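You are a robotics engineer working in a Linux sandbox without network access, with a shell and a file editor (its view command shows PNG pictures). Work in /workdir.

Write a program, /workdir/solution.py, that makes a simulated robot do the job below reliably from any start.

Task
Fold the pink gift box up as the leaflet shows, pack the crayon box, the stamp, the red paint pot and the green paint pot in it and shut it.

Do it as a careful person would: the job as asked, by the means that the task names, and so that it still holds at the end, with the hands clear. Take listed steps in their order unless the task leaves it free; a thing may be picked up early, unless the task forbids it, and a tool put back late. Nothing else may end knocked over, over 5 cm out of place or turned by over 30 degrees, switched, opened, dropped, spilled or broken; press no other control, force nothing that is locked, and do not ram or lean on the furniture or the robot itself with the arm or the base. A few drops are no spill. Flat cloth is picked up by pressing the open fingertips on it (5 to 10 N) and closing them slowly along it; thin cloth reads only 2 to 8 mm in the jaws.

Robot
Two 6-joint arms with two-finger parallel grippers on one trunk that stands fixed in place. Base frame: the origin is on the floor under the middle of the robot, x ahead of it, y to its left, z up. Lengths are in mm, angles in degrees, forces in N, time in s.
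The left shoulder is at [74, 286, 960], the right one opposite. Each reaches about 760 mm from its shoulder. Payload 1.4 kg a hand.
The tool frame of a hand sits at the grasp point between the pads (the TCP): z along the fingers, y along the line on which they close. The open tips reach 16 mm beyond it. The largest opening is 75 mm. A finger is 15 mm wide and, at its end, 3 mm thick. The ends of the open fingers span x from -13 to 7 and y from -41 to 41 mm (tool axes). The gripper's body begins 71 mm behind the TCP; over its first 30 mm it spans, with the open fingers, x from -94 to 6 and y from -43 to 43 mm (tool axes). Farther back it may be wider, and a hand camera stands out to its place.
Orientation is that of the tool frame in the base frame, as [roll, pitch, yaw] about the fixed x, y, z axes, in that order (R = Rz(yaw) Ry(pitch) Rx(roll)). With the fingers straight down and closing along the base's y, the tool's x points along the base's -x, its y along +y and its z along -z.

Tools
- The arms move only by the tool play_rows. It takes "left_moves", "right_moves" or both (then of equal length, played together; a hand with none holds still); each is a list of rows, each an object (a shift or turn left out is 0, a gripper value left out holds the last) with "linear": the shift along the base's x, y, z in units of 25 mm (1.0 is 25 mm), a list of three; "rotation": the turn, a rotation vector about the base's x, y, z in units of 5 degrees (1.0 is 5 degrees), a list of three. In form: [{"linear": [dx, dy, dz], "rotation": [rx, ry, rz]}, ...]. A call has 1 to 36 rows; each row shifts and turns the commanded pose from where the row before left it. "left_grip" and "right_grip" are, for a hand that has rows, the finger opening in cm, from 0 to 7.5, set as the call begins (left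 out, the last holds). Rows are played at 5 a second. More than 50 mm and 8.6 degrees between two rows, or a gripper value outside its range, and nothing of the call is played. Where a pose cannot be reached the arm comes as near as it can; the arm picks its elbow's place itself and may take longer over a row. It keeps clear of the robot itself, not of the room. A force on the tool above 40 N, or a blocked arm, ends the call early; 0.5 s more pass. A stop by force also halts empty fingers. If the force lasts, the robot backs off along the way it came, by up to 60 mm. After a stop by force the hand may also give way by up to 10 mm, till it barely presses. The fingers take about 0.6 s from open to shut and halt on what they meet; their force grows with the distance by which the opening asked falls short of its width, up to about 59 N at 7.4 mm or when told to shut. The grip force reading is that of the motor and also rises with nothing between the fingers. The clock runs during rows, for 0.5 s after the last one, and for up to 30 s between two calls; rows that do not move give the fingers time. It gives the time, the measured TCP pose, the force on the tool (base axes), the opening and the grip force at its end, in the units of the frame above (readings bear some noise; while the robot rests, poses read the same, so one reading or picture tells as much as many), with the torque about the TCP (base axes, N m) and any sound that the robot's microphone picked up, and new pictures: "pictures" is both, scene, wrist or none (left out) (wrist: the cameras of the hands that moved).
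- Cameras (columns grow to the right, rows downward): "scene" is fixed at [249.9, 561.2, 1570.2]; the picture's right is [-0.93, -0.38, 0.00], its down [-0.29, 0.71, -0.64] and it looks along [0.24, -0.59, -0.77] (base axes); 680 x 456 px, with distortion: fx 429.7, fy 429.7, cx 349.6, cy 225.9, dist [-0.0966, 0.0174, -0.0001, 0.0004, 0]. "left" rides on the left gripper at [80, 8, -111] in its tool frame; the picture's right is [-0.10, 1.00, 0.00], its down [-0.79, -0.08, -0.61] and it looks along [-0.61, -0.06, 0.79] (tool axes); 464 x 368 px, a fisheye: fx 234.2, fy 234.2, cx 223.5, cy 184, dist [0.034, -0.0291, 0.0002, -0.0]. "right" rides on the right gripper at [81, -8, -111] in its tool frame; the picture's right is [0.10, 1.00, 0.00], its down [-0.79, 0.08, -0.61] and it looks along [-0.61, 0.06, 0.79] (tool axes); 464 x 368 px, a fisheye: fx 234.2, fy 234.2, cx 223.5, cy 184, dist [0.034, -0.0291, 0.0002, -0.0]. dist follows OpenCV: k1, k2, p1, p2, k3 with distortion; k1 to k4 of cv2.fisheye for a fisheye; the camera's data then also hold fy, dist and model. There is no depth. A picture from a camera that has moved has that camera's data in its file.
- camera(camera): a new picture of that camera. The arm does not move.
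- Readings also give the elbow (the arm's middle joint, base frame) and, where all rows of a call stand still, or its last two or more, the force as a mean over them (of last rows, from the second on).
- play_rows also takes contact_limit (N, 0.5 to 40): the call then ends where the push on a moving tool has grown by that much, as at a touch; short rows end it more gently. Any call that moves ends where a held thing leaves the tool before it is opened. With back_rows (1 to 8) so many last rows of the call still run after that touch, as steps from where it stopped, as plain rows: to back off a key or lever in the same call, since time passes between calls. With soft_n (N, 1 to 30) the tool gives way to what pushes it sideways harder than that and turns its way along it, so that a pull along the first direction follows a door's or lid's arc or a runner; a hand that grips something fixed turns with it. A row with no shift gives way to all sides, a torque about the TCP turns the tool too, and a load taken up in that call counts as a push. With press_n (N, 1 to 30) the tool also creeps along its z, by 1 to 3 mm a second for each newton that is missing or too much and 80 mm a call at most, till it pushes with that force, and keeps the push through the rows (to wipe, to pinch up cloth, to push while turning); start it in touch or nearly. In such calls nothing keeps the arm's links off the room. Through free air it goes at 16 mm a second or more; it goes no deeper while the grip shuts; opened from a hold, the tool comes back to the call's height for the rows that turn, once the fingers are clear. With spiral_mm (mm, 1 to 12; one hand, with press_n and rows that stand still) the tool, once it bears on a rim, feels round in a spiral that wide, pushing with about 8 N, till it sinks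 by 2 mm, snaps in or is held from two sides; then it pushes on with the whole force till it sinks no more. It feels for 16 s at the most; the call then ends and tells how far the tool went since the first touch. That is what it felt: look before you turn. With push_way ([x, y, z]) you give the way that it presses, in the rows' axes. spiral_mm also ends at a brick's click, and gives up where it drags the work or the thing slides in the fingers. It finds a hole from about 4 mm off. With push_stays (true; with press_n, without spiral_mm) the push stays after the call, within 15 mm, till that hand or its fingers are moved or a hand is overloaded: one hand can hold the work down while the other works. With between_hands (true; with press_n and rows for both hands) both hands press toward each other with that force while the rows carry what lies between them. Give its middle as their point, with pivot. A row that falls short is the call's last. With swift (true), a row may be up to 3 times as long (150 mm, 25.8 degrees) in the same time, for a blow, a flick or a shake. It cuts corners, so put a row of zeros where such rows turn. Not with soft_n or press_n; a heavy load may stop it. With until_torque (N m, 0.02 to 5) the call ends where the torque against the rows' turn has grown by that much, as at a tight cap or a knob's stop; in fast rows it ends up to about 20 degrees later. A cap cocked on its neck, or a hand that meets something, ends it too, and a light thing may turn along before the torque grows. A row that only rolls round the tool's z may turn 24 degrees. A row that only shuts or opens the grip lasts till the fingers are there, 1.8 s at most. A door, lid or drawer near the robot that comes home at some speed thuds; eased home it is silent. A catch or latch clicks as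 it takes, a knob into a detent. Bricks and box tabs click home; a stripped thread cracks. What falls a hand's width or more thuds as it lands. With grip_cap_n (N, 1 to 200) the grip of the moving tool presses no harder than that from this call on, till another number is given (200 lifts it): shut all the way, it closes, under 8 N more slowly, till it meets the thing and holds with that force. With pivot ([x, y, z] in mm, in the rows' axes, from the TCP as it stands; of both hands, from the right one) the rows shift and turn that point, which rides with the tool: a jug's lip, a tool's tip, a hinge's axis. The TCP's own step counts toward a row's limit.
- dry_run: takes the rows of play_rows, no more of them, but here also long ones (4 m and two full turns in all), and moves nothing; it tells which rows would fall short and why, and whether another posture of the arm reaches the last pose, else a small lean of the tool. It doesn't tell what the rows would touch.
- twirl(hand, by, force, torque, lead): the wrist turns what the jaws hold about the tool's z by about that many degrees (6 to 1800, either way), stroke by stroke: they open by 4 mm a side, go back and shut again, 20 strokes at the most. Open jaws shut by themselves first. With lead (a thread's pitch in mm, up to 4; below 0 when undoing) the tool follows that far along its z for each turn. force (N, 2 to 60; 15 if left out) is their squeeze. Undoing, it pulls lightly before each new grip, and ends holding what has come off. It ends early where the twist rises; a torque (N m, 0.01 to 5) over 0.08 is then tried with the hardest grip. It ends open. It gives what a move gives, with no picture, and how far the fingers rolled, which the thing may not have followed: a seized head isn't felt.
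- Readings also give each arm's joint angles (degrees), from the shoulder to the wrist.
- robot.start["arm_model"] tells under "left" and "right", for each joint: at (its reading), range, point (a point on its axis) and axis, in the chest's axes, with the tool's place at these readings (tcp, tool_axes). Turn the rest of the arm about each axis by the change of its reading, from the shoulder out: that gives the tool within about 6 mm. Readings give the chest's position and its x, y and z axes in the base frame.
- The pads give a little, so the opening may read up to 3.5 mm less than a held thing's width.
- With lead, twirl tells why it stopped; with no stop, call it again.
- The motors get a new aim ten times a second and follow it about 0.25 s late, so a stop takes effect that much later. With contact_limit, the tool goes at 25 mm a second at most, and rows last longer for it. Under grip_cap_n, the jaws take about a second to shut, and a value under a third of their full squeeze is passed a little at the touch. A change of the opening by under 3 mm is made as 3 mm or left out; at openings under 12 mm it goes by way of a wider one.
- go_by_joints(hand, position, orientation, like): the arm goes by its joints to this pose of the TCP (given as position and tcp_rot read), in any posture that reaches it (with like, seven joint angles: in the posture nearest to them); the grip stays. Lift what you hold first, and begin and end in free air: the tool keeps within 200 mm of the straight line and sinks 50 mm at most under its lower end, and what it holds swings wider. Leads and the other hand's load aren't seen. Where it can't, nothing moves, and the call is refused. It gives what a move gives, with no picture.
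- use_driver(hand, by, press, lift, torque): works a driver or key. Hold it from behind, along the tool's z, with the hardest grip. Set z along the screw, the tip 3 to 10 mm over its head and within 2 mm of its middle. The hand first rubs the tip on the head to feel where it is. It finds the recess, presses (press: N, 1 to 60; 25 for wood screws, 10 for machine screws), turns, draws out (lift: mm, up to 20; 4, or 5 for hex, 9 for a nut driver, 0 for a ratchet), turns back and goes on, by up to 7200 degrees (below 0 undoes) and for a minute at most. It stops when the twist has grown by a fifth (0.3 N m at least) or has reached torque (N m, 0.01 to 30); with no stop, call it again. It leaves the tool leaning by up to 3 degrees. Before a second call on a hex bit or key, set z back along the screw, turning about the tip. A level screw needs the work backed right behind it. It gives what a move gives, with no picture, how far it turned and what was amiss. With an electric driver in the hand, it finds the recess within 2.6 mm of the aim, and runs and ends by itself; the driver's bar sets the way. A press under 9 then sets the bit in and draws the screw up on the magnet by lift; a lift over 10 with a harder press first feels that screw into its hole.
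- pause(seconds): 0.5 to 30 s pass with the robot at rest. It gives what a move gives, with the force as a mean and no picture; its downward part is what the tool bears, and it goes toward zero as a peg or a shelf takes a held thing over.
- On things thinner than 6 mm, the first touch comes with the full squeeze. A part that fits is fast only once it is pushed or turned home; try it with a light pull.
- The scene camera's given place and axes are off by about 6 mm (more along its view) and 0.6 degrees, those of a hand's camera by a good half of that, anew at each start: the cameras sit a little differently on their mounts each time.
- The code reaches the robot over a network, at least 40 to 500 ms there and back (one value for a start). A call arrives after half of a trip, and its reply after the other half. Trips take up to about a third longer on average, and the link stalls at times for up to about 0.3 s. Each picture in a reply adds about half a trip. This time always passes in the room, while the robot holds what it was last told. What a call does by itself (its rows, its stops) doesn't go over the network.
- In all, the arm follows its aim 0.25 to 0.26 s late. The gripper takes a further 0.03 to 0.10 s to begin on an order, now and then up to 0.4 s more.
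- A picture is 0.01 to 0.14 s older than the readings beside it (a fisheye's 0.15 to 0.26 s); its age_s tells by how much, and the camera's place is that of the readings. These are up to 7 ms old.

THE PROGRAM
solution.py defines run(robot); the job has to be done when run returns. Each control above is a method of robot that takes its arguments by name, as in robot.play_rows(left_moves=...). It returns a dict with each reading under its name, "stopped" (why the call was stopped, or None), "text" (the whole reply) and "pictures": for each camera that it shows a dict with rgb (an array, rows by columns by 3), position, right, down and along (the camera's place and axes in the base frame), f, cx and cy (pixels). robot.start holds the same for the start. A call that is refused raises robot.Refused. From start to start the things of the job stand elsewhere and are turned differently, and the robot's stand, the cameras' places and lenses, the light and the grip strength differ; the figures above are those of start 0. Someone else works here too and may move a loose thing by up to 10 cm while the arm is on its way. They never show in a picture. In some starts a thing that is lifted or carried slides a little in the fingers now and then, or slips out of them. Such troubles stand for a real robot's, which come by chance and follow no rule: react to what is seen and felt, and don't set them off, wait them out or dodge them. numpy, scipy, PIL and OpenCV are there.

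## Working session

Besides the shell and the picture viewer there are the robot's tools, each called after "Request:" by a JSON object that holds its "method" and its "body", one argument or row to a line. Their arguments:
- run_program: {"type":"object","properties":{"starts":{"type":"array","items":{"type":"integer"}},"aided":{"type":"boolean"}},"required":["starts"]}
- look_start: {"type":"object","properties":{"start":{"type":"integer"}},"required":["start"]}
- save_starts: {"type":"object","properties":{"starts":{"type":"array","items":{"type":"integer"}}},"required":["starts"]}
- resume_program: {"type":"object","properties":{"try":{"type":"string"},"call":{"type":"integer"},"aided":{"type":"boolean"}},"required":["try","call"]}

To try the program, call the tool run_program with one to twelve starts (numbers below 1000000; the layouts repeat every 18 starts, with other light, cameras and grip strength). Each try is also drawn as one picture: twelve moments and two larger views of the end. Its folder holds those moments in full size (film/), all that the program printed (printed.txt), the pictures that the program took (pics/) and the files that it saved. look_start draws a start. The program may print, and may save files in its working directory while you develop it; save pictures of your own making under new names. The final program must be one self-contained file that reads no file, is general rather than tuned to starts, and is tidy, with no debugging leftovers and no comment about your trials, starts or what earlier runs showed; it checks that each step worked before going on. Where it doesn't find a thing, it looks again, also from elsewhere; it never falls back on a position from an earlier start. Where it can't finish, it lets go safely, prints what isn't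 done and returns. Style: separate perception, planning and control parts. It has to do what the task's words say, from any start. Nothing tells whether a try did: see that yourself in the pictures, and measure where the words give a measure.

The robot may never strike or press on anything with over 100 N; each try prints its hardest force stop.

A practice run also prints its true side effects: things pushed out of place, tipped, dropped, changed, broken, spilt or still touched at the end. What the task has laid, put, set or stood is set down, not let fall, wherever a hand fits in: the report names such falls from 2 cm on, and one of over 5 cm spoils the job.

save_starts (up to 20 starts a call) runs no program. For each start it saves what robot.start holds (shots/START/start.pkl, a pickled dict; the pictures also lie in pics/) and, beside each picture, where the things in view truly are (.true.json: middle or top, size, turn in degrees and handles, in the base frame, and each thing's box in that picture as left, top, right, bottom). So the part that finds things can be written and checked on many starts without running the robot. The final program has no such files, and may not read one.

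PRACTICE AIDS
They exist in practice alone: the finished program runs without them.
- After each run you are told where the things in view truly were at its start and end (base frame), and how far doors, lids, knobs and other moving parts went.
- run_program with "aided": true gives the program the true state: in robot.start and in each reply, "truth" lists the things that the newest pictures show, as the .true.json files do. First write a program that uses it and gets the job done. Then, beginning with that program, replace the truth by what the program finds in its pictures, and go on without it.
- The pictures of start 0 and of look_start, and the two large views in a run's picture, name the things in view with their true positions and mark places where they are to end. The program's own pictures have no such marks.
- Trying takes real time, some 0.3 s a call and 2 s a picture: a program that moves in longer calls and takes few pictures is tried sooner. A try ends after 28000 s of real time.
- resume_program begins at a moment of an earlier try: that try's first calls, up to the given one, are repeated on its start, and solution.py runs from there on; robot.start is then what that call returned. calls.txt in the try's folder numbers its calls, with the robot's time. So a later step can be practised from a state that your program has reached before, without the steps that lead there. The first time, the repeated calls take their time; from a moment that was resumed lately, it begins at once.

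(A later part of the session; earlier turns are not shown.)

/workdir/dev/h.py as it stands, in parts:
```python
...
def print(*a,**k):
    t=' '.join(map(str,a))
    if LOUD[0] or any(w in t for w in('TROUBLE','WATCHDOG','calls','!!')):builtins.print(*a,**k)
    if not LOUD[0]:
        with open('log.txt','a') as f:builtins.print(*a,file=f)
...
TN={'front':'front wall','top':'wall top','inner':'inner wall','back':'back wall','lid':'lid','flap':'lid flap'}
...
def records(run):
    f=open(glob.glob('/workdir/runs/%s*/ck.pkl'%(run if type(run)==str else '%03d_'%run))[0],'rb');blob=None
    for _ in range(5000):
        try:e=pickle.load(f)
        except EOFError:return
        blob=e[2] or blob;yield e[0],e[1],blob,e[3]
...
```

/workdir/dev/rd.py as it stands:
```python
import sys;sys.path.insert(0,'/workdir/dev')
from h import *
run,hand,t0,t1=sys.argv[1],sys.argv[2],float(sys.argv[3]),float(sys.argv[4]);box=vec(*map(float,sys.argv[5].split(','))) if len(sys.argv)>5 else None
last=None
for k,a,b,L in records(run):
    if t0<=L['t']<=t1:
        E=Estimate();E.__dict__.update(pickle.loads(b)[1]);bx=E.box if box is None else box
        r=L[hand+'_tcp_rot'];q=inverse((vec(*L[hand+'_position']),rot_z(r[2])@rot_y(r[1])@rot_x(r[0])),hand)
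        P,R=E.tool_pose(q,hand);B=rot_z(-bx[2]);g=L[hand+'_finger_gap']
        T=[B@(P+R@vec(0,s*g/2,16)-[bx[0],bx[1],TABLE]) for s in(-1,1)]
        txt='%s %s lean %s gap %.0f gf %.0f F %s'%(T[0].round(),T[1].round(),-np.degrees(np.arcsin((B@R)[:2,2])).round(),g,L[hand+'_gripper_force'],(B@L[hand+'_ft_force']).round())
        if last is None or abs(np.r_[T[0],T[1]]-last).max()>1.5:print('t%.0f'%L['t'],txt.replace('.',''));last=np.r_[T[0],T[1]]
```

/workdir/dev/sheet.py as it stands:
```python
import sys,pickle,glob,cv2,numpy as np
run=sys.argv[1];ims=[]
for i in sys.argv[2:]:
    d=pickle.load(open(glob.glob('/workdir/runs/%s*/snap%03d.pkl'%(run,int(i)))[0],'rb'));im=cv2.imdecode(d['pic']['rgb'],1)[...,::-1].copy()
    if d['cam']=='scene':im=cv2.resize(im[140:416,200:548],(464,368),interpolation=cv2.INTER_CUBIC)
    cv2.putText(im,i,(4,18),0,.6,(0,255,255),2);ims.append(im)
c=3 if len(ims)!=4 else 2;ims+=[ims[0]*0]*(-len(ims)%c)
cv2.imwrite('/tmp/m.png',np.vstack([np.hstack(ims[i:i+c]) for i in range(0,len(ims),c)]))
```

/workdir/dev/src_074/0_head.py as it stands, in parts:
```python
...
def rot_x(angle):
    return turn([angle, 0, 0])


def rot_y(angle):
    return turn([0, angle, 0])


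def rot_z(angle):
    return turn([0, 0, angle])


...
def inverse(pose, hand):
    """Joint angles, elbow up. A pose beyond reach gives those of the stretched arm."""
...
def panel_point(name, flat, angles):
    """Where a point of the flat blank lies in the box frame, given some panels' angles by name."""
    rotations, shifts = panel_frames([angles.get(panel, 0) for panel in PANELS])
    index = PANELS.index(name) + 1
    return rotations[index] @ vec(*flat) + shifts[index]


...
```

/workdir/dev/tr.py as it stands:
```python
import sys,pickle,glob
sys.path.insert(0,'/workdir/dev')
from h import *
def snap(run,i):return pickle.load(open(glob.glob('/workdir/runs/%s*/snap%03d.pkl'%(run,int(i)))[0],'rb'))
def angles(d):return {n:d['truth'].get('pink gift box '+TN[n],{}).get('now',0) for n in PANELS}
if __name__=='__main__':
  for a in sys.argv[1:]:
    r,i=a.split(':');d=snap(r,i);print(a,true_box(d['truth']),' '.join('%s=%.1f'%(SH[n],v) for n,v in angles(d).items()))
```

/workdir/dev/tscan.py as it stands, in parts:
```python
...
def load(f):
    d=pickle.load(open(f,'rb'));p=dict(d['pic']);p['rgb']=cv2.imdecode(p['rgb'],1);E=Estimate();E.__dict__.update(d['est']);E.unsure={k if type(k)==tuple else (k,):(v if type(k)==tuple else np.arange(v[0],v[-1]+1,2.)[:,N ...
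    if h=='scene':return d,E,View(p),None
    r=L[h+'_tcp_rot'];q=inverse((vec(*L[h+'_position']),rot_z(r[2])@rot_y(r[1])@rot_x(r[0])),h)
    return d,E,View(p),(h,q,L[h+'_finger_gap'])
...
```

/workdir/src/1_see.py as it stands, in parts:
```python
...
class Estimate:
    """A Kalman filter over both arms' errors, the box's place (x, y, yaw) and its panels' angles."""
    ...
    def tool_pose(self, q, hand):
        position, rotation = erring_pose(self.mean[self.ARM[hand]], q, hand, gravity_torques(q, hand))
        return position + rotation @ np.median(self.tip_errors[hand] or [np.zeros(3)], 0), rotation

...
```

```bash
cd /workdir; cat > dev/tabs.py <<'E'
import sys,pickle,glob
sys.path.insert(0,'/workdir/dev')
from h import *
for run in sorted(glob.glob('/workdir/runs/07[345]_start*')):
    last=None;out=[]
    for f in sorted(glob.glob(run+'/snap*.pkl'))[48:75]:
        d=pickle.load(open(f,'rb'));T=d['truth']
        try:a={n:T['pink gift box '+TN[n]]['now'] for n in('front','top','inner')}
        except KeyError:continue
        v=vec(*a.values())
        if a['top']+a['inner']>90 and(last is None or abs(v-last).max()>.6):
            p=panel_point('inner',(0,173.2,0),a);out.append('%s:%.1f/%.1f/%.1f'%(f[-7:-4],*v)+('(%.1f,%.1f)'%tuple(p[1:]) if a['top']+a['inner']>150 else ''));last=v
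    print(run[14:],' '.join(out))
E
python3 dev/tabs.py
```

```text
073_start0 
073_start10 054:51.1/39.4/59.5
073_start14 051:89.5/77.5/101.4(68.7,2.9) 054:89.4/81.8/97.2(68.7,2.4) 063:89.3/87.8/91.3(68.7,1.7)
073_start17 
073_start3 053:51.1/41.5/61.1
073_start9 
074_start0 065:91.0/53.6/53.6 066:88.5/84.0/80.4(57.5,4.2) 067:89.7/72.3/106.4(68.7,3.5) 070:89.4/85.1/94.0(68.7,2.0) 072:89.4/83.6/95.4(68.7,2.2) 074:89.4/86.6/92.4(68.6,1.8)
074_start10 
074_start11 056:90.3/97.9/15.0 057:90.5/98.4/29.5 058:52.2/57.4/42.1 059:57.6/65.5/42.5 060:57.1/78.0/40.0 061:57.1/79.4/38.2 063:52.2/57.4/41.6
074_start12 
074_start14 055:87.6/97.8/20.6 056:88.1/97.8/37.8 057:89.5/77.0/101.9(68.7,3.0) 059:89.5/77.6/101.2(68.6,2.9) 060:89.3/88.8/90.3(68.7,1.5) 062:89.3/88.2/90.9(68.7,1.6)
074_start15 
074_start17 
074_start2 
074_start3 
074_start4 
074_start7 057:91.6/72.9/17.3 058:91.6/75.8/16.6 059:91.6/78.5/16.1 060:91.6/81.0/15.8 062:91.1/80.6/14.3 063:91.0/86.4/22.6 064:90.9/86.0/27.5 065:88.6/96.6/61.8(53.0,4.2) 066:89.5/75.9/102.9(68.7,3.1) 069:89.4/87.8/91.3(68.7,1.7) 071:89.4/87.0/92.0(68.6,1.8) 073:89.3/88.6/90.5(68.7,1.6)
074_start9 
075_start1 053:90.4/98.2/23.9 054:89.4/80.7/98.3(68.7,2.5) 057:89.3/88.8/90.3(68.7,1.5) 061:89.4/90.7/88.4(68.7,1.3) 062:89.4/91.4/87.7(68.7,1.2)
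075_start10 055:87.7/97.9/28.4 056:89.5/78.3/100.6(68.7,2.8) 059:89.3/88.4/90.7(68.7,1.6) 063:89.4/91.7/87.4(68.7,1.2) 064:89.4/93.3/85.8(68.7,1.0)
075_start12 055:87.7/98.1/24.8 056:89.4/80.4/98.6(68.7,2.6) 059:89.3/89.0/90.1(68.7,1.5) 063:89.3/90.1/89.0(68.7,1.4) 064:89.4/90.8/88.3(68.7,1.3)
075_start13 057:89.5/71.0/71.1 059:51.7/41.5/63.2 060:50.2/48.1/64.2 061:51.9/61.6/60.6 062:51.3/64.6/57.3 063:50.9/65.2/56.7 064:44.0/41.5/63.2
075_start16 056:90.6/98.5/24.2 057:89.5/77.1/101.7(68.7,3.0) 059:89.5/77.9/101.0(68.7,2.9) 060:89.4/89.0/90.1(68.7,1.5) 062:89.3/88.2/90.8(68.6,1.6) 064:89.3/90.2/88.9(68.7,1.4) 067:89.3/90.9/88.2(68.7,1.3)
075_start17 057:87.7/98.0/26.4 059:82.2/73.8/45.2 060:87.0/65.3/61.2 061:89.5/77.6/101.3(68.7,2.9) 064:89.3/88.9/90.2(68.7,1.5) 066:89.3/88.0/91.1(68.7,1.6) 068:89.3/89.7/89.4(68.7,1.4)
075_start2 058:90.3/98.3/24.7 060:83.9/77.9/46.0 061:89.7/69.8/108.3(68.4,3.8) 064:89.6/70.3/107.2(67.9,3.8) 066:89.6/70.5/106.4(67.4,3.8) 068:53.2/54.8/61.7 070:67.3/43.1/79.4 071:71.8/43.4/78.2 073:75.5/43.2/78.3
075_start3 055:90.7/98.5/22.9 056:52.1/57.1/37.3 057:82.0/57.7/64.2 058:89.5/77.7/101.2(68.7,2.9) 061:89.3/88.5/90.6(68.7,1.6) 063:89.3/87.3/91.7(68.6,1.7) 065:89.3/89.9/89.2(68.7,1.4)
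075_start5 054:90.5/98.2/23.7 055:89.7/69.8/108.3(68.4,3.8) 058:89.6/70.4/107.1(67.9,3.8) 060:89.5/70.5/106.3(67.3,3.8) 062:53.3/54.2/61.3 064:71.2/39.7/83.5 065:78.7/38.8/85.1 066:80.0/38.8/85.5 067:84.9/67.3/58.9 068:84.9/68.7/57.8 069:86.4/83.6/55.6
075_start6 055:87.7/98.0/26.6 056:89.4/80.7/98.3(68.7,2.5) 059:89.3/87.6/91.5(68.7,1.7) 063:89.3/91.0/88.1(68.7,1.3) 066:89.3/91.9/87.2(68.7,1.2)
075_start8 056:87.4/78.6/66.8 057:51.3/42.9/60.3 058:54.1/61.3/60.5 059:54.2/62.8/58.8 060:49.7/42.9/60.3 061:85.6/30.0/104.0 062:51.7/43.0/63.9
075_start9 055:89.9/98.2/20.1 056:89.5/77.6/101.3(68.7,2.9) 058:89.5/78.2/100.7(68.7,2.8) 059:89.3/88.4/90.7(68.7,1.6) 061:89.3/87.5/91.6(68.7,1.7) 063:89.3/90.5/88.6(68.7,1.3)
```

```bash
cd /workdir; echo 8; python3 dev/rd.py 075_start8 right 420 440 | cut -c1-120; echo 5;  python3 dev/rd.py 075_start5 right 495 513| cut -c1-120; echo 1; python3 dev/rd.py 075_start1 right 456 474| cut -c1-120; echo 13;  python3 dev/rd.py 075_start13 right 512 552| cut -c1-120
```

```text
8
t420 [ 2 92 47] [ 2 50 66] lean [ 1 24] gap 46 gf 0 F [0 3 5]
t421 [ 2 83 42] [ 2 48 57] lean [ 0 24] gap 38 gf 1 F [-1  1  6]
t423 [ 3 82 33] [ 3 46 46] lean [ 0 20] gap 38 gf 1 F [5 6 8]
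t424 [ 3 83 26] [ 3 49 36] lean [ 0 15] gap 35 gf 2 F [0 1 7]
t425 [ 4 77 19] [ 4 45 24] lean [ 0 10] gap 32 gf 1 F [-3 -3  4]
t426 [ 3 79 19] [ 3 52 22] lean [-0  5] gap 28 gf 1 F [-1 -4  3]
t428 [ 3 79 20] [ 3 57 20] lean [-0  1] gap 22 gf 3 F [1 1 3]
t430 [ 5 79 -0] [ 5 54 -0] lean [-0 -0] gap 25 gf 0 F [-1  1 16]
t431 [ 3 76  2] [ 3 51  2] lean [-0  0] gap 25 gf 2 F [-7 -9  2]
t432 [ 4 75  2] [ 4 59  2] lean [-0 -0] gap 17 gf 4 F [-4 -3  2]
t433 [ 4 75  2] [ 4 66  2] lean [0 0] gap 8 gf 48 F [-4 -3  2]
t436 [ 3 85  2] [ 3 55  2] lean [0 0] gap 30 gf 0 F [-1 -2  2]
t437 [  8  86 105] [  8  57 105] lean [-1 -0] gap 30 gf 0 F [ 2  2 -3]
t440 [  6 160  52] [  6 118  70] lean [ 0 22] gap 46 gf 0 F [4 4 1]
5
t496 [ 3 77 24] [ 3 45 29] lean [-0  9] gap 32 gf 0 F [-0 -0  7]
t498 [ 3 77 22] [ 3 47 26] lean [-0  7] gap 30 gf 1 F [-0  0  6]
t499 [ 3 78 15] [ 3 52 17] lean [-0  4] gap 26 gf 1 F [6 6 7]
t500 [ 2 78 15] [ 2 55 16] lean [-0  2] gap 23 gf 2 F [-1 -1  4]
t503 [ 2 79 -1] [ 2 53 -0] lean [-0  1] gap 25 gf 0 F [ 1  1 16]
t505 [ 3 78  2] [ 3 52  2] lean [-0  0] gap 25 gf 3 F [6 9 2]
t506 [-0 76  4] [-0 57  4] lean [0 1] gap 19 gf 11 F [-8 -9  2]
t508 [ 1 76  3] [ 1 68  3] lean [0 1] gap 8 gf 46 F [7 7 3]
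t511 [ 2 89  3] [ 2 59  3] lean [ 0 -0] gap 30 gf 0 F [-0 -0  2]
t513 [  2  90 106] [  2  60 106] lean [-0 -0] gap 30 gf 0 F [-6 -6 -0]
t513 [ -0  92 106] [ -0  62 106] lean [-0 -0] gap 30 gf 0 F [-6 -6 -0]
1
t457 [ 76 121  13] [127 119  18] lean [-5 19] gap 51 gf 0 F [ 8 16 13]
t459 [ 78 120  15] [112 118  18] lean [-4 15] gap 34 gf 0 F [ 2 10 10]
t460 [ 83 118  14] [107 116  16] lean [-3 14] gap 24 gf 0 F [ 3 12 11]
t461 [95 93 11] [108  92  12] lean [-4 17] gap 14 gf 0 F [2 5 7]
t462 [89 93 11] [118  92  14] lean [-5 18] gap 29 gf 0 F [5 4 7]
t465 [ 60 103  94] [101 103  94] lean [-1 25] gap 40 gf 0 F [ 0 -1 -3]
t467 [108 130  81] [108 130  81] lean [-0 25] gap 0 gf 41 F [-1 -3  0]
t469 [108 127  15] [108 127  15] lean [ 0 25] gap 0 gf 41 F [-2 -0  3]
t470 [ 77 125  14] [129 125  14] lean [ 0 25] gap 52 gf 0 F [2 3 0]
t472 [50 75 18] [102  76  17] lean [ 0 27] gap 52 gf 0 F [1 4 1]
13
t513 [ 2 82 36] [ 2 47 50] lean [ 0 22] gap 38 gf 0 F [-2  1  8]
t514 [ 4 85 27] [ 4 48 37] lean [-0 15] gap 38 gf 1 F [4 7 8]
t516 [ 5 77 20] [ 5 44 25] lean [-0 10] gap 34 gf 0 F [-0 -0  5]
t518 [ 5 76 20] [ 5 47 23] lean [-1  6] gap 29 gf 1 F [2 3 3]
t520 [ 3 78 19] [ 3 51 20] lean [-0  4] gap 28 gf 1 F [-6 -8  2]
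t521 [ 4 78 17] [ 4 57 18] lean [-0  1] gap 21 gf 1 F [2 0 3]
t523 [ 3 77  3] [ 3 51  3] lean [0 1] gap 26 gf 3 F [-3 -5  0]
t526 [ 3 90  3] [ 3 40  4] lean [0 1] gap 50 gf 0 F [-1 -2 -1]
t528 [ 8 96 84] [ 9 46 84] lean [-1 -0] gap 50 gf 0 F [ 9 10 -2]
t529 [10 97 83] [11 47 82] lean [-1 -0] gap 50 gf 0 F [-0  1  1]
t532 [  4 139  53] [ 5 97 70] lean [-0 22] gap 46 gf 0 F [-0  2  3]
t534 [ 5 93 24] [ 5 50 42] lean [-0 22] gap 46 gf 1 F [3 3 4]
t535 [ 7 83 10] [ 7 51 14] lean [-0  8] gap 33 gf 1 F [7 8 3]
t536 [ 4 81 13] [ 4 54 15] lean [-0  3] gap 27 gf 1 F [-4 -5  1]
t538 [ 5 82 15] [ 5 58 15] lean [-0  1] gap 24 gf 2 F [7 8 0]
t541 [ 6 83 -2] [ 6 59 -3] lean [-1 -1] gap 25 gf 1 F [ 0 -0 16]
t543 [ 6 80  2] [ 6 55  1] lean [-0 -0] gap 25 gf 2 F [7 7 2]
t544 [ 4 79  2] [ 4 62  2] lean [-0 -1] gap 16 gf 2 F [-2 -2  1]
t546 [ 5 78  2] [ 5 69  2] lean [-0 -0] gap 8 gf 44 F [6 5 2]
t548 [ 4 79  2] [ 4 70  2] lean [-0 -0] gap 9 gf 17 F [-5 -8  0]
t549 [ 4 89  2] [ 4 59  2] lean [-0 -0] gap 30 gf 1 F [-1 -3  1]
t551 [  5  87 109] [  5  57 109] lean [-0  0] gap 30 gf 0 F [-7 -8 -1]
t551 [  6  87 109] [  7  57 109] lean [-0  0] gap 30 gf 0 F [-7 -8 -1]
```

```bash
cd /workdir; sed -i "s#f=open(glob.glob('/workdir/runs/%s\*/ck.pkl'%(run if type(run)==str else '%03d_'%run))\[0\],'rb')#f=open(min(glob.glob('/workdir/runs/%s*/ck.pkl'%(run if type(run)==str else '%03d_'%run)),key=len),'rb')#" dev/h.py; sed -i "s#glob.glob('/workdir/runs/%s\*/snap%03d.pkl'%(run,int(i)))\[0\]#min(glob.glob('/workdir/runs/%s*/snap%03d.pkl'%(run,int(i))),key=len)#" dev/sheet.py dev/tr.py; grep -c "min(glob" dev/h.py dev/sheet.py dev/tr.py
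cat > /tmp/sq.py <<'E'
import sys;sys.path.insert(0,'/workdir/dev')
from h import *
for run in sys.argv[1:]:
    R_=list(records(run));print(run)
    rows=[]
    for i,(k,a,b,L) in enumerate(R_):
        E=Estimate();E.__dict__.update(pickle.loads(b)[1]);bx=E.box
        hand='right';r=L[hand+'_tcp_rot'];q=inverse((vec(*L[hand+'_position']),rot_z(r[2])@rot_y(r[1])@rot_x(r[0])),hand)
        P,R=E.tool_pose(q,hand);B=rot_z(-bx[2]);g=L[hand+'_finger_gap']
        T=[B@(P+R@vec(0,s*g/2,16)-[bx[0],bx[1],TABLE]) for s in(-1,1)]
        rows.append((i,g,L[hand+'_gripper_force'],T,-np.degrees(np.arcsin((B@R)[:2,2])),a['clicks'],L['t'],B@L['right_ft_force']))
    for n,(i,g,gf,T,lean,c,t,F) in enumerate(rows):
        if 5<g<12 and gf>35 and T[0][2]<10 and abs(T[0][0])<15 and rows[n-1][1]>12:
            for i,g,gf,T,lean,c,t,F in rows[n-3:n+3]:print('  ',i,'t%.1f'%t,'g%.1f gf%.0f'%(g,gf),T[1][1:],'lean%.1f'%lean[1],'F',F[1:].round(),'c',c)
            print('   -')
E
python3 /tmp/sq.py 075_start1 075_start6 075_start16 075_start9 075_start5 075_start2 075_start8
```

```text
dev/h.py:1
dev/sheet.py:1
dev/tr.py:1
075_start1
   285 t464.1 g17.3 gf0 [62.1  8.1] lean0.1 F [ 0. -1.] c 0
   286 t465.7 g17.3 gf0 [62.   7.7] lean0.1 F [-1. -0.] c 0
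   287 t466.9 g17.3 gf0 [62.4  1.9] lean-0.2 F [-1.  2.] c 0
   288 t469.4 g8.6 gf44 [69.3  2.8] lean0.2 F [-2.  1.] c 2
   289 t470.4 g8.6 gf44 [68.8  2.4] lean0.2 F [-1.  1.] c 2
   290 t471.5 g29.5 gf0 [61.  2.] lean-0.8 F [2. 2.] c 2
   -
075_start6
   294 t410.9 g17.2 gf0 [62.5  7.7] lean0.2 F [ 1. -1.] c 0
   295 t412.3 g17.2 gf0 [63.1  7.3] lean0.1 F [10.  1.] c 0
   296 t413.3 g17.2 gf0 [63.   2.2] lean-0.6 F [5. 3.] c 0
   297 t414.5 g8.6 gf51 [68.5  2.2] lean-0.1 F [-2.  4.] c 2
   298 t415.8 g8.9 gf17 [68.3  2.6] lean-0.1 F [1. 2.] c 2
   299 t416.7 g30.0 gf0 [57.9  2.5] lean-0.1 F [2. 1.] c 2
   -
075_start16
   294 t433.7 g25.9 gf7 [51.2  2.1] lean-0.1 F [ 0. 16.] c 0
   295 t435.2 g25.9 gf7 [50.1  5.7] lean0.5 F [8. 3.] c 0
   296 t436.6 g19.1 gf15 [56.7  6.4] lean0.8 F [1. 3.] c 0
   297 t437.8 g8.5 gf42 [66.1  6.5] lean0.6 F [-3.  3.] c 0
   298 t439.2 g8.8 gf17 [66.   6.6] lean0.6 F [-2.  3.] c 0
   299 t441.1 g29.9 gf0 [55.4  7.5] lean0.8 F [0. 0.] c 0
   -
075_start9
   298 t417.5 g25.9 gf6 [49.6  5.1] lean0.8 F [ 2. 17.] c 0
   299 t418.7 g25.7 gf6 [49.2  7.6] lean0.7 F [8. 2.] c 0
   300 t420.1 g18.8 gf16 [56.5  7.6] lean1.3 F [7. 4.] c 0
   301 t421.3 g8.7 gf50 [64.2  8.5] lean1.3 F [-6.  4.] c 0
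   302 t422.6 g9.0 gf18 [64.3  8.4] lean1.3 F [-5.  3.] c 0
   303 t424.4 g30.0 gf0 [53.7  9.3] lean1.4 F [ 0. -0.] c 0
   -
075_start5
   292 t502.9 g25.4 gf0 [53.3 -0.3] lean0.6 F [ 1. 16.] c 0
   293 t505.1 g25.1 gf3 [52.5  2.4] lean0.1 F [9. 2.] c 0
   294 t506.3 g18.6 gf11 [57.   3.9] lean0.9 F [-9.  2.] c 0
   295 t508.4 g8.4 gf46 [68.   2.9] lean0.6 F [7. 3.] c 0
   296 t509.9 g9.0 gf18 [67.7  2.8] lean0.6 F [6. 4.] c 0
   297 t511.2 g29.8 gf0 [59.4  2.9] lean-0.1 F [-0.  2.] c 0
   -
075_start2
   321 t500.3 g28.8 gf25 [49.4 -0.3] lean0.3 F [-0. 18.] c 0
   322 t501.7 g26.2 gf11 [51.   2.2] lean0.5 F [-4.  2.] c 0
   323 t502.7 g18.2 gf13 [59.3  2.3] lean0.3 F [3. 2.] c 0
   324 t504.0 g8.3 gf53 [69.1  2.3] lean-0.2 F [-1.  2.] c 0
   325 t505.4 g9.0 gf19 [68.4  2.3] lean-0.2 F [0. 3.] c 0
   326 t506.6 g29.8 gf0 [64.7  2.3] lean-1.7 F [0. 4.] c 0
   -
075_start8
   292 t429.9 g24.8 gf0 [53.9 -0.3] lean-0.1 F [ 1. 16.] c 0
   293 t431.2 g25.2 gf2 [51.2  2.4] lean0.5 F [-9.  2.] c 0
   294 t432.0 g16.7 gf4 [58.7  2.3] lean-0.1 F [-3.  2.] c 0
   295 t433.2 g8.5 gf48 [66.4  2.3] lean0.3 F [-3.  2.] c 0
   296 t434.6 g8.8 gf19 [66.4  2.3] lean0.2 F [2. 2.] c 0
   297 t435.6 g29.9 gf0 [54.7  2.3] lean0.5 F [-2.  2.] c 0
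   -
   327 t468.0 g25.2 gf0 [58.3 -0.4] lean-1.3 F [ 2. 18.] c 0
   328 t469.2 g25.2 gf1 [56.8  2.1] lean-0.9 F [6. 4.] c 0
   329 t470.5 g16.7 gf3 [65.   2.2] lean-1.2 F [-2.  3.] c 0
   330 t471.8 g8.5 gf51 [72.4  2.3] lean-1.4 F [0. 3.] c 0
   331 t473.1 g8.8 gf19 [72.4  2.3] lean-1.4 F [0. 4.] c 0
   332 t474.1 g29.9 gf0 [59.4  2.5] lean-0.7 F [-7.  1.] c 0
   -
```

```bash
cd /workdir; for s in 6 3 9 10 16 17 1 12; do echo "#### $s"; sed -n '/== raise/,/== pack/p' runs/075_start$s/log.txt | cut -c1-150; done
```

```text
#### 6
== raise_back_wall call 312 t 434.3
 see60 t438 r ok 212/238 [ 1.3  0.1 -0.2] 
 see61 t446 r ok 212/238 [ 0.8 -1.2 -0. ] 
 see62 t448 r ok 206/234 [ 0.8 -1.7 -0.2] 
 see63 t456 l ok 113/136 [ 1.6 -1.6  0. ] 
 see64 t467 l ok 94/137 [ 0.5 -0.7  0.4] be- 88/85 
 see65 t469 l ok 102/129 [-1.2  0.4  0.3] 
 see66 t480 l ok 143/166 [0.6 1.3 0.1] be+ 85/83 
 see67 t484 l ok 128/150 [0.4 0.4 0.1] 
   >> 352 stopped in row 2 (left hand): the force on the tool passed its limit at 40 N (the readings are from after the stop); the commanded pose is n
TROUBLE the left hand was halted (stopped in row 2 (left hand): the force on the tool passed its limit at 40 N (the readings are from after the stop);
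calls 353 t 487.5 real 1048 cpu 15
#### 3
== raise_back_wall call 330 t 495.1
 see62 t499 r ok 186/212 [-4.9  1.  -0.7] 
 see63 t508 r ok 192/219 [-5.3 -0.7 -0.5] 
 see64 t511 r ok 190/217 [-5.9 -1.5 -0.6] 
 see65 t519 l ok 113/134 [-5.2 -0.3 -0.3] 
 see66 t530 l ok 83/137 [-4.5 -0.1 -0. ] be- 83/80 ?[('back ear-',)]
 see67 t532 l ok 80/96 [-5.  -1.  -0.1] be- 82/80 
 see68 t534 l ok 99/132 [-6.5  1.1 -0.1] 
 see69 t546 l ok 138/161 [-5.6  1.5 -0.6] be+ 82/81 
 see70 t549 l ok 135/149 [-5.1  0.3 -0.5] 
 see71 t562 l ok 106/112 [-5.4  0.6 -0.5] back 11/6 
 see72 t575 r ok 68/82 [-7.  -1.  -0.5] lid 16/33 
 TRUE73 raise_back_wall [ 366.   58. -181.] z 741.0 top=90 inner=89 lid=33 flap=42
== pack_goods call 385 t 574.6
#### 9
== raise_back_wall call 315 t 441.1
 see60 t444 r ok 162/184 [-8.6  3.9  0.5] 
 see61 t454 r ok 190/211 [-8.8  1.5  0.8] 
 see62 t456 r ok 168/192 [-9.6  1.2  0.5] 
 see63 t463 l ok 112/134 [-8.9  0.6  0.7] 
 see64 t473 l ok 77/135 [-8.5  2.2  0.2] be- 82/81 
 see65 t475 l ok 126/153 [-11.4   3.5  -0.2] 
 see66 t487 l ok 124/145 [-9.8  3.5 -0.1] be+ 84/83 
 see67 t490 l ok 126/141 [-10.6   1.8  -0.3] 
 see68 t501 l ok 111/115 [-11.    2.8   0.7] back 10/7 
 see69 t514 r ok 60/70 [-10.3   1.2   0.1] lid 16/32 
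 TRUE70 raise_back_wall [ 366.   55. -181.] z 741.0 top=91 inner=88 lid=32 flap=41
== pack_goods call 367 t 513.5
#### 10
== raise_back_wall call 308 t 457.9
 see60 t461 r ok 220/244 [6.1 4.8 1. ] 
 see61 t470 r ok 212/234 [5.4 3.6 0.7] 
 see62 t473 r ok 203/223 [4.7 4.2 0.4] 
 see63 t481 l ok 109/129 [5.2 4.3 0.7] 
 see64 t492 l ok 91/142 [5.8 4.9 0.2] be- 84/82 
 see65 t494 l ok 90/130 [ 3.4  5.7 -0.1] top 89/94 
 see66 t504 l ok 137/151 [3.  5.3 0.4] top 89/94 inner 90/85 be+ 82/81 
 see67 t508 l ok 144/154 [3.3 5.4 0.8] top 89/94 inner 89/85 
 see68 t520 l ok 101/105 [3.1 5.2 0.7] top 89/94 inner 89/85 back 11/5 
 see69 t533 r ok 91/103 [3.1 5.2 0.4] top 89/94 inner 89/85 lid 16/34 
 TRUE70 raise_back_wall [ 353.   48. -182.] z 741.0 top=94 inner=85 lid=34 flap=44 s-=90
== pack_goods call 361 t 533.2
#### 16
== raise_back_wall call 311 t 459.6
 see61 t463 r ok 197/225 [-4.5 -2.3 -0.9] 
 see62 t472 r ok 190/218 [-6.1 -2.4 -1.1] 
 see63 t474 r ok 201/232 [-6.4 -4.  -1.3] 
 see64 t481 l ok 109/136 [-6.  -5.8 -1.1] 
 see65 t492 l ok 75/143 [-5.8 -5.1 -0.5] be- 81/82 
 see66 t494 l ok 60/79 [-6.6 -3.1 -0.4] 
 see67 t505 l ok 123/146 [-6.7 -2.5 -0.6] be+ 81/83 
 see68 t509 l ok 134/145 [-6.2 -2.6 -0.6] 
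 see69 t521 l ok 111/117 [-7.5 -2.6 -0.8] back 9/10 
 see70 t533 r ok 94/105 [-7.8 -3.9 -1.5] lid 14/13 
 TRUE71 raise_back_wall [ 367.   56. -179.] z 741.0 top=91 inner=88 lid=13 flap=43
== pack_goods call 363 t 533.2
#### 17
== raise_back_wall call 338 t 591.8
 see65 t596 r ok 207/230 [-3.1  0.1 -0.7] 
 see66 t607 r ok 184/208 [-5.  -1.7 -0.9] 
 see67 t610 r ok 193/213 [-4.9 -0.8 -1.1] 
 see68 t620 l ok 115/136 [-3.1  0.2 -0.9] 
 see69 t634 l ok 103/137 [-3.5 -0.7 -1.1] be- 82/83 
 see70 t636 l ok 90/135 [-4.5  0.5 -0.7] 
 see71 t650 l ok 112/132 [-4.9  0.7 -1.4] be+ 86/84 
 see72 t654 l ok 149/179 [-3.4  0.3 -0.9] 
 see73 t669 l ok 91/102 [-3.4  0.8 -0.9] back 10/10 
 see74 t683 r ok 91/104 [-5.  -0.6 -1.2] lid 12/13 
 TRUE75 raise_back_wall [ 364.   62. -179.] z 741.0 top=90 inner=89 lid=13 flap=47 s+=90
== pack_goods call 391 t 683.2
#### 1
== raise_back_wall call 303 t 493.1
 see58 t497 r ok 219/248 [-6.3  4.4  0.7] 
 see59 t507 r ok 216/245 [-6.3  3.5  0.8] 
 see60 t510 r ok 204/236 [-6.2  3.8  0.6] 
 see61 t518 l ok 120/142 [-4.5  2.8  0.9] 
 see62 t531 l ok 103/140 [-5.8  3.5 -0.1] be- 86/84 
 see63 t534 l ok 94/125 [-7.8  5.  -0.1] 
 see64 t546 l ok 133/153 [-5.9  4.9  0.6] be+ 84/83 
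 see65 t550 l ok 139/157 [-5.9  3.9  0.7] 
 see66 t563 l ok 108/116 [-5.4  4.6  0.8] back 9/10 
 see67 t577 r ok 97/113 [-6.2  5.   0.2] lid 13/13 
 TRUE68 raise_back_wall [ 365.   48. -181.] z 741.0 top=92 inner=87 lid=13 flap=42 s-=90
== pack_goods call 356 t 576.8
#### 12
== raise_back_wall call 312 t 483.7
 see60 t487 r ok 226/257 [-10.7   2.6  -0.2] 
 see61 t496 r ok 220/249 [-11.8   0.4   0.1] 
 see62 t499 r ok 202/231 [-12.7  -0.4  -0.1] 
 see63 t507 l ok 110/138 [-12.   -1.8  -0.1] 
 see64 t519 l ok 82/150 [-11.3  -1.5  -0.6] be- 85/86 
 see65 t521 l ok 93/115 [-14.    2.3  -0.5] 
 see66 t534 l ok 142/167 [-13.1   2.7   0.2] be+ 83/83 
 see67 t538 l ok 147/169 [-12.2   2.2   0.1] 
 see68 t550 l ok 111/116 [-12.    2.9   0.1] back 10/10 
 see69 t563 r ok 102/121 [-15.3   0.6  -0.5] lid 14/13 
 TRUE70 raise_back_wall [ 370.   53. -179.] z 741.0 top=91 inner=88 lid=13 flap=45 s+=89
== pack_goods call 365 t 563.0
```

```bash
cd /workdir; for s in "3 549 575" "9 490 514" "10 508 533" "16 509 533" "6 480 488"; do set -- $s; echo "# $1"; python3 dev/rd.py 075_start$1 left $2 $3 | cut -c1-110; done; python3 dev/tr.py 075_start3:70 075_start3:71 075_start3:72 075_start10:68 075_start10:69 075_start16:68 075_start16:69 075_start6:67; python3 dev/sheet.py 075_start3 70 71 72 73
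```

```text
# 3
t549 [  -1 -312   69] [  -1 -336   43] lean [  0 -48] gap 36 gf 0 F [3 2 1]
t551 [   2 -295   50] [   3 -319   24] lean [ -0 -47] gap 36 gf 0 F [-3 -3 -1]
t552 [   1 -268   29] [   2 -293    3] lean [ -0 -47] gap 36 gf 0 F [-3 -6  2]
t555 [   0 -276   15] [   0 -278   13] lean [  0 -47] gap 2 gf 18 F [-0 -0  1]
t558 [   1 -209  147] [   1 -211  147] lean [-0 -3] gap 2 gf 18 F [ 2  0 -3]
t559 [   0 -263   75] [   0 -265   74] lean [ -0 -29] gap 2 gf 18 F [1 2 0]
t560 [   0 -239   89] [   0 -291   59] lean [  0 -30] gap 60 gf 0 F [ 1  1 -0]
t562 [  -1 -264  131] [  -1 -315  101] lean [ -0 -30] gap 60 gf 0 F [ 6  4 -1]
t563 [  -5 -277   15] [  -5 -277   15] lean [  0 -30] gap 0 gf 42 F [ 0 -1  2]
t569 [ -1 -13 135] [ -1 -13 135] lean [ -0 -24] gap 0 gf 41 F [-3 -0  2]
t571 [  -3 -170  135] [  -3 -170  135] lean [  0 -30] gap 0 gf 42 F [1 1 0]
t572 [  -3 -200  124] [  -3 -200  124] lean [  0 -30] gap 0 gf 42 F [3 1 0]
t575 [  -1 -201  124] [  -1 -201  124] lean [  1 -30] gap 0 gf 42 F [ 1 -0 -1]
# 9
t490 [   3 -312   66] [   2 -336   40] lean [  0 -48] gap 36 gf 0 F [3 1 1]
t490 [   2 -314   67] [   2 -338   40] lean [  0 -48] gap 36 gf 0 F [3 1 1]
t492 [   6 -293   50] [   6 -317   24] lean [ -0 -48] gap 36 gf 0 F [4 1 0]
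t493 [   2 -267   29] [   2 -291    3] lean [ -0 -47] gap 36 gf 0 F [-0 -5  2]
t495 [   1 -276   14] [   1 -277   13] lean [  0 -47] gap 2 gf 21 F [-0  0  0]
t498 [  -0 -212  145] [  -0 -214  144] lean [ 0 -3] gap 2 gf 21 F [ 1 -2 -3]
t499 [   0 -264   72] [   0 -266   71] lean [  0 -29] gap 2 gf 22 F [-3  0  2]
t500 [   2 -238   86] [   2 -290   57] lean [  0 -30] gap 60 gf 0 F [4 2 1]
t501 [   3 -263  133] [   3 -315  102] lean [ -0 -31] gap 60 gf 0 F [ 6  5 -0]
t503 [  -2 -277   12] [  -2 -277   12] lean [  0 -30] gap 0 gf 44 F [-0 -0  2]
t508 [  2 -12 134] [  2 -12 134] lean [ -0 -23] gap 0 gf 43 F [ 1 -1  0]
t511 [  -3 -173  133] [  -3 -173  133] lean [  1 -30] gap 0 gf 43 F [1 0 0]
t511 [  -0 -200  122] [  -0 -200  122] lean [  0 -30] gap 0 gf 43 F [ 3  1 -0]
t514 [   3 -202  122] [   3 -202  122] lean [  1 -30] gap 0 gf 43 F [ 1  1 -0]
# 10
t508 [   0 -308   67] [   0 -333   42] lean [  0 -45] gap 36 gf 0 F [1 2 0]
t508 [  -2 -308   67] [  -2 -333   42] lean [ -0 -45] gap 36 gf 0 F [1 2 0]
t510 [   4 -291   52] [   4 -316   27] lean [ -0 -45] gap 36 gf 0 F [-2 -2 -0]
t511 [  -0 -265   27] [  -0 -291    2] lean [  0 -44] gap 36 gf 0 F [-4 -4 -1]
t514 [   1 -275   15] [   1 -277   13] lean [  0 -45] gap 2 gf 23 F [ 1 -0  1]
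t517 [   1 -208  147] [   1 -210  147] lean [ 0 -1] gap 2 gf 23 F [-1  0 -2]
t518 [   1 -262   74] [   1 -264   73] lean [ -0 -27] gap 2 gf 23 F [3 3 1]
t519 [   2 -235   86] [   2 -289   59] lean [ -0 -27] gap 60 gf 0 F [-1 -1  1]
t520 [  -0 -260  131] [  -0 -314  104] lean [ -0 -27] gap 60 gf 0 F [-3  0 -3]
t522 [  -0 -278   11] [  -0 -278   11] lean [  0 -30] gap 0 gf 38 F [-1  1  2]
t527 [  0 -13 133] [  0 -13 133] lean [ -0 -23] gap 0 gf 38 F [ 1 -1 -0]
t530 [  -0 -168  134] [  -0 -168  134] lean [  0 -30] gap 0 gf 38 F [2 0 1]
t531 [   1 -196  125] [   1 -196  125] lean [  0 -30] gap 0 gf 38 F [ 3  2 -1]
# 16
t510 [   2 -292   54] [   2 -318   28] lean [ -0 -46] gap 36 gf 0 F [-0 -2 -2]
t511 [  -1 -266   30] [  -1 -292    4] lean [  1 -45] gap 36 gf 0 F [-0 -1  1]
t514 [   0 -277   16] [   0 -278   14] lean [  0 -45] gap 2 gf 21 F [3 2 1]
t517 [   2 -210  148] [   2 -212  148] lean [ 0 -1] gap 2 gf 21 F [-3  1 -2]
t518 [   1 -263   75] [   1 -266   74] lean [  1 -27] gap 2 gf 21 F [-2  2  1]
t520 [   1 -238   89] [   1 -292   61] lean [  1 -27] gap 60 gf 0 F [3 2 2]
t521 [   3 -257  135] [   3 -310  107] lean [ -0 -28] gap 60 gf 0 F [ 6  4 -1]
t522 [   0 -275   18] [   0 -275   18] lean [  1 -30] gap 0 gf 39 F [ 0 -2  1]
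t527 [  0 -12 137] [  0 -12 137] lean [ -0 -23] gap 0 gf 39 F [ 2 -2  1]
t530 [  -3 -170  133] [  -3 -170  133] lean [  0 -30] gap 0 gf 39 F [-1  1  1]
t531 [  -2 -199  123] [  -2 -199  123] lean [  0 -30] gap 0 gf 39 F [-2 -0  1]
# 6
t480 [  99 -101   93] [  58 -102   93] lean [ -0 -25] gap 40 gf 0 F [ 1 -1 -2]
t480 [ 101 -100   93] [  61 -100   93] lean [ -0 -25] gap 40 gf 0 F [ 1 -1 -2]
t484 [   0 -316   65] [   0 -340   37] lean [ -0 -50] gap 36 gf 0 F [5 5 1]
t485 [   1 -298   49] [   1 -321   21] lean [ -0 -51] gap 36 gf 0 F [-1 -3 -0]
t486 [   0 -275   32] [   0 -298    4] lean [ -0 -51] gap 36 gf 0 F [-1  1  1]
075_start3:70 [ 366.   58. -180.] front=89.3 top=90.2 inner=88.9 back=0.0 lid=-0.0 flap=41.4 s-=89.7 s+=90.5 fe-=89.6 fe+=89.6 be-=80.4 be+=81.4 w-=91.5 w+=91.5
075_start3:71 [ 366.   58. -180.] front=89.3 top=90.2 inner=88.9 back=5.9 lid=7.0 flap=40.4 s-=89.2 s+=89.5 fe-=89.6 fe+=89.6 be-=80.4 be+=81.4 w-=91.5 w+=91.5
075_start3:72 [ 366.   58. -181.] front=89.3 top=90.2 inner=88.9 back=4.2 lid=33.4 flap=41.7 s-=89.2 s+=89.3 fe-=89.6 fe+=89.6 be-=80.4 be+=81.5 w-=91.4 w+=91.5
075_start10:68 [ 354.   51. -181.] front=89.3 top=93.7 inner=85.4 back=5.3 lid=7.8 flap=43.2 s-=89.8 s+=89.6 fe-=89.6 fe+=89.6 be-=82.2 be+=80.6 w-=92.1 w+=90.7
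075_start10:69 [ 353.   48. -182.] front=89.4 top=93.7 inner=85.4 back=3.5 lid=34.1 flap=43.7 s-=89.8 s+=89.6 fe-=89.6 fe+=89.6 be-=82.2 be+=80.6 w-=92.1 w+=90.7
075_start16:68 [ 368.   60. -179.] front=89.3 top=90.9 inner=88.2 back=0.0 lid=-0.0 flap=42.9 s-=90.6 s+=90.5 fe-=89.6 fe+=89.6 be-=82.5 be+=82.9 w-=92.6 w+=90.3
075_start16:69 [ 368.   60. -179.] front=89.3 top=90.9 inner=88.2 back=9.8 lid=-0.1 flap=43.1 s-=89.4 s+=89.5 fe-=89.6 fe+=89.6 be-=82.5 be+=82.9 w-=92.6 w+=90.3
075_start6:67 [ 358.   55. -180.] front=89.4 top=91.9 inner=87.2 back=-0.0 lid=0.0 flap=38.9 s-=89.4 s+=91.5 fe-=89.6 fe+=89.6 be-=84.9 be+=82.8 w-=91.5 w+=92.0
```

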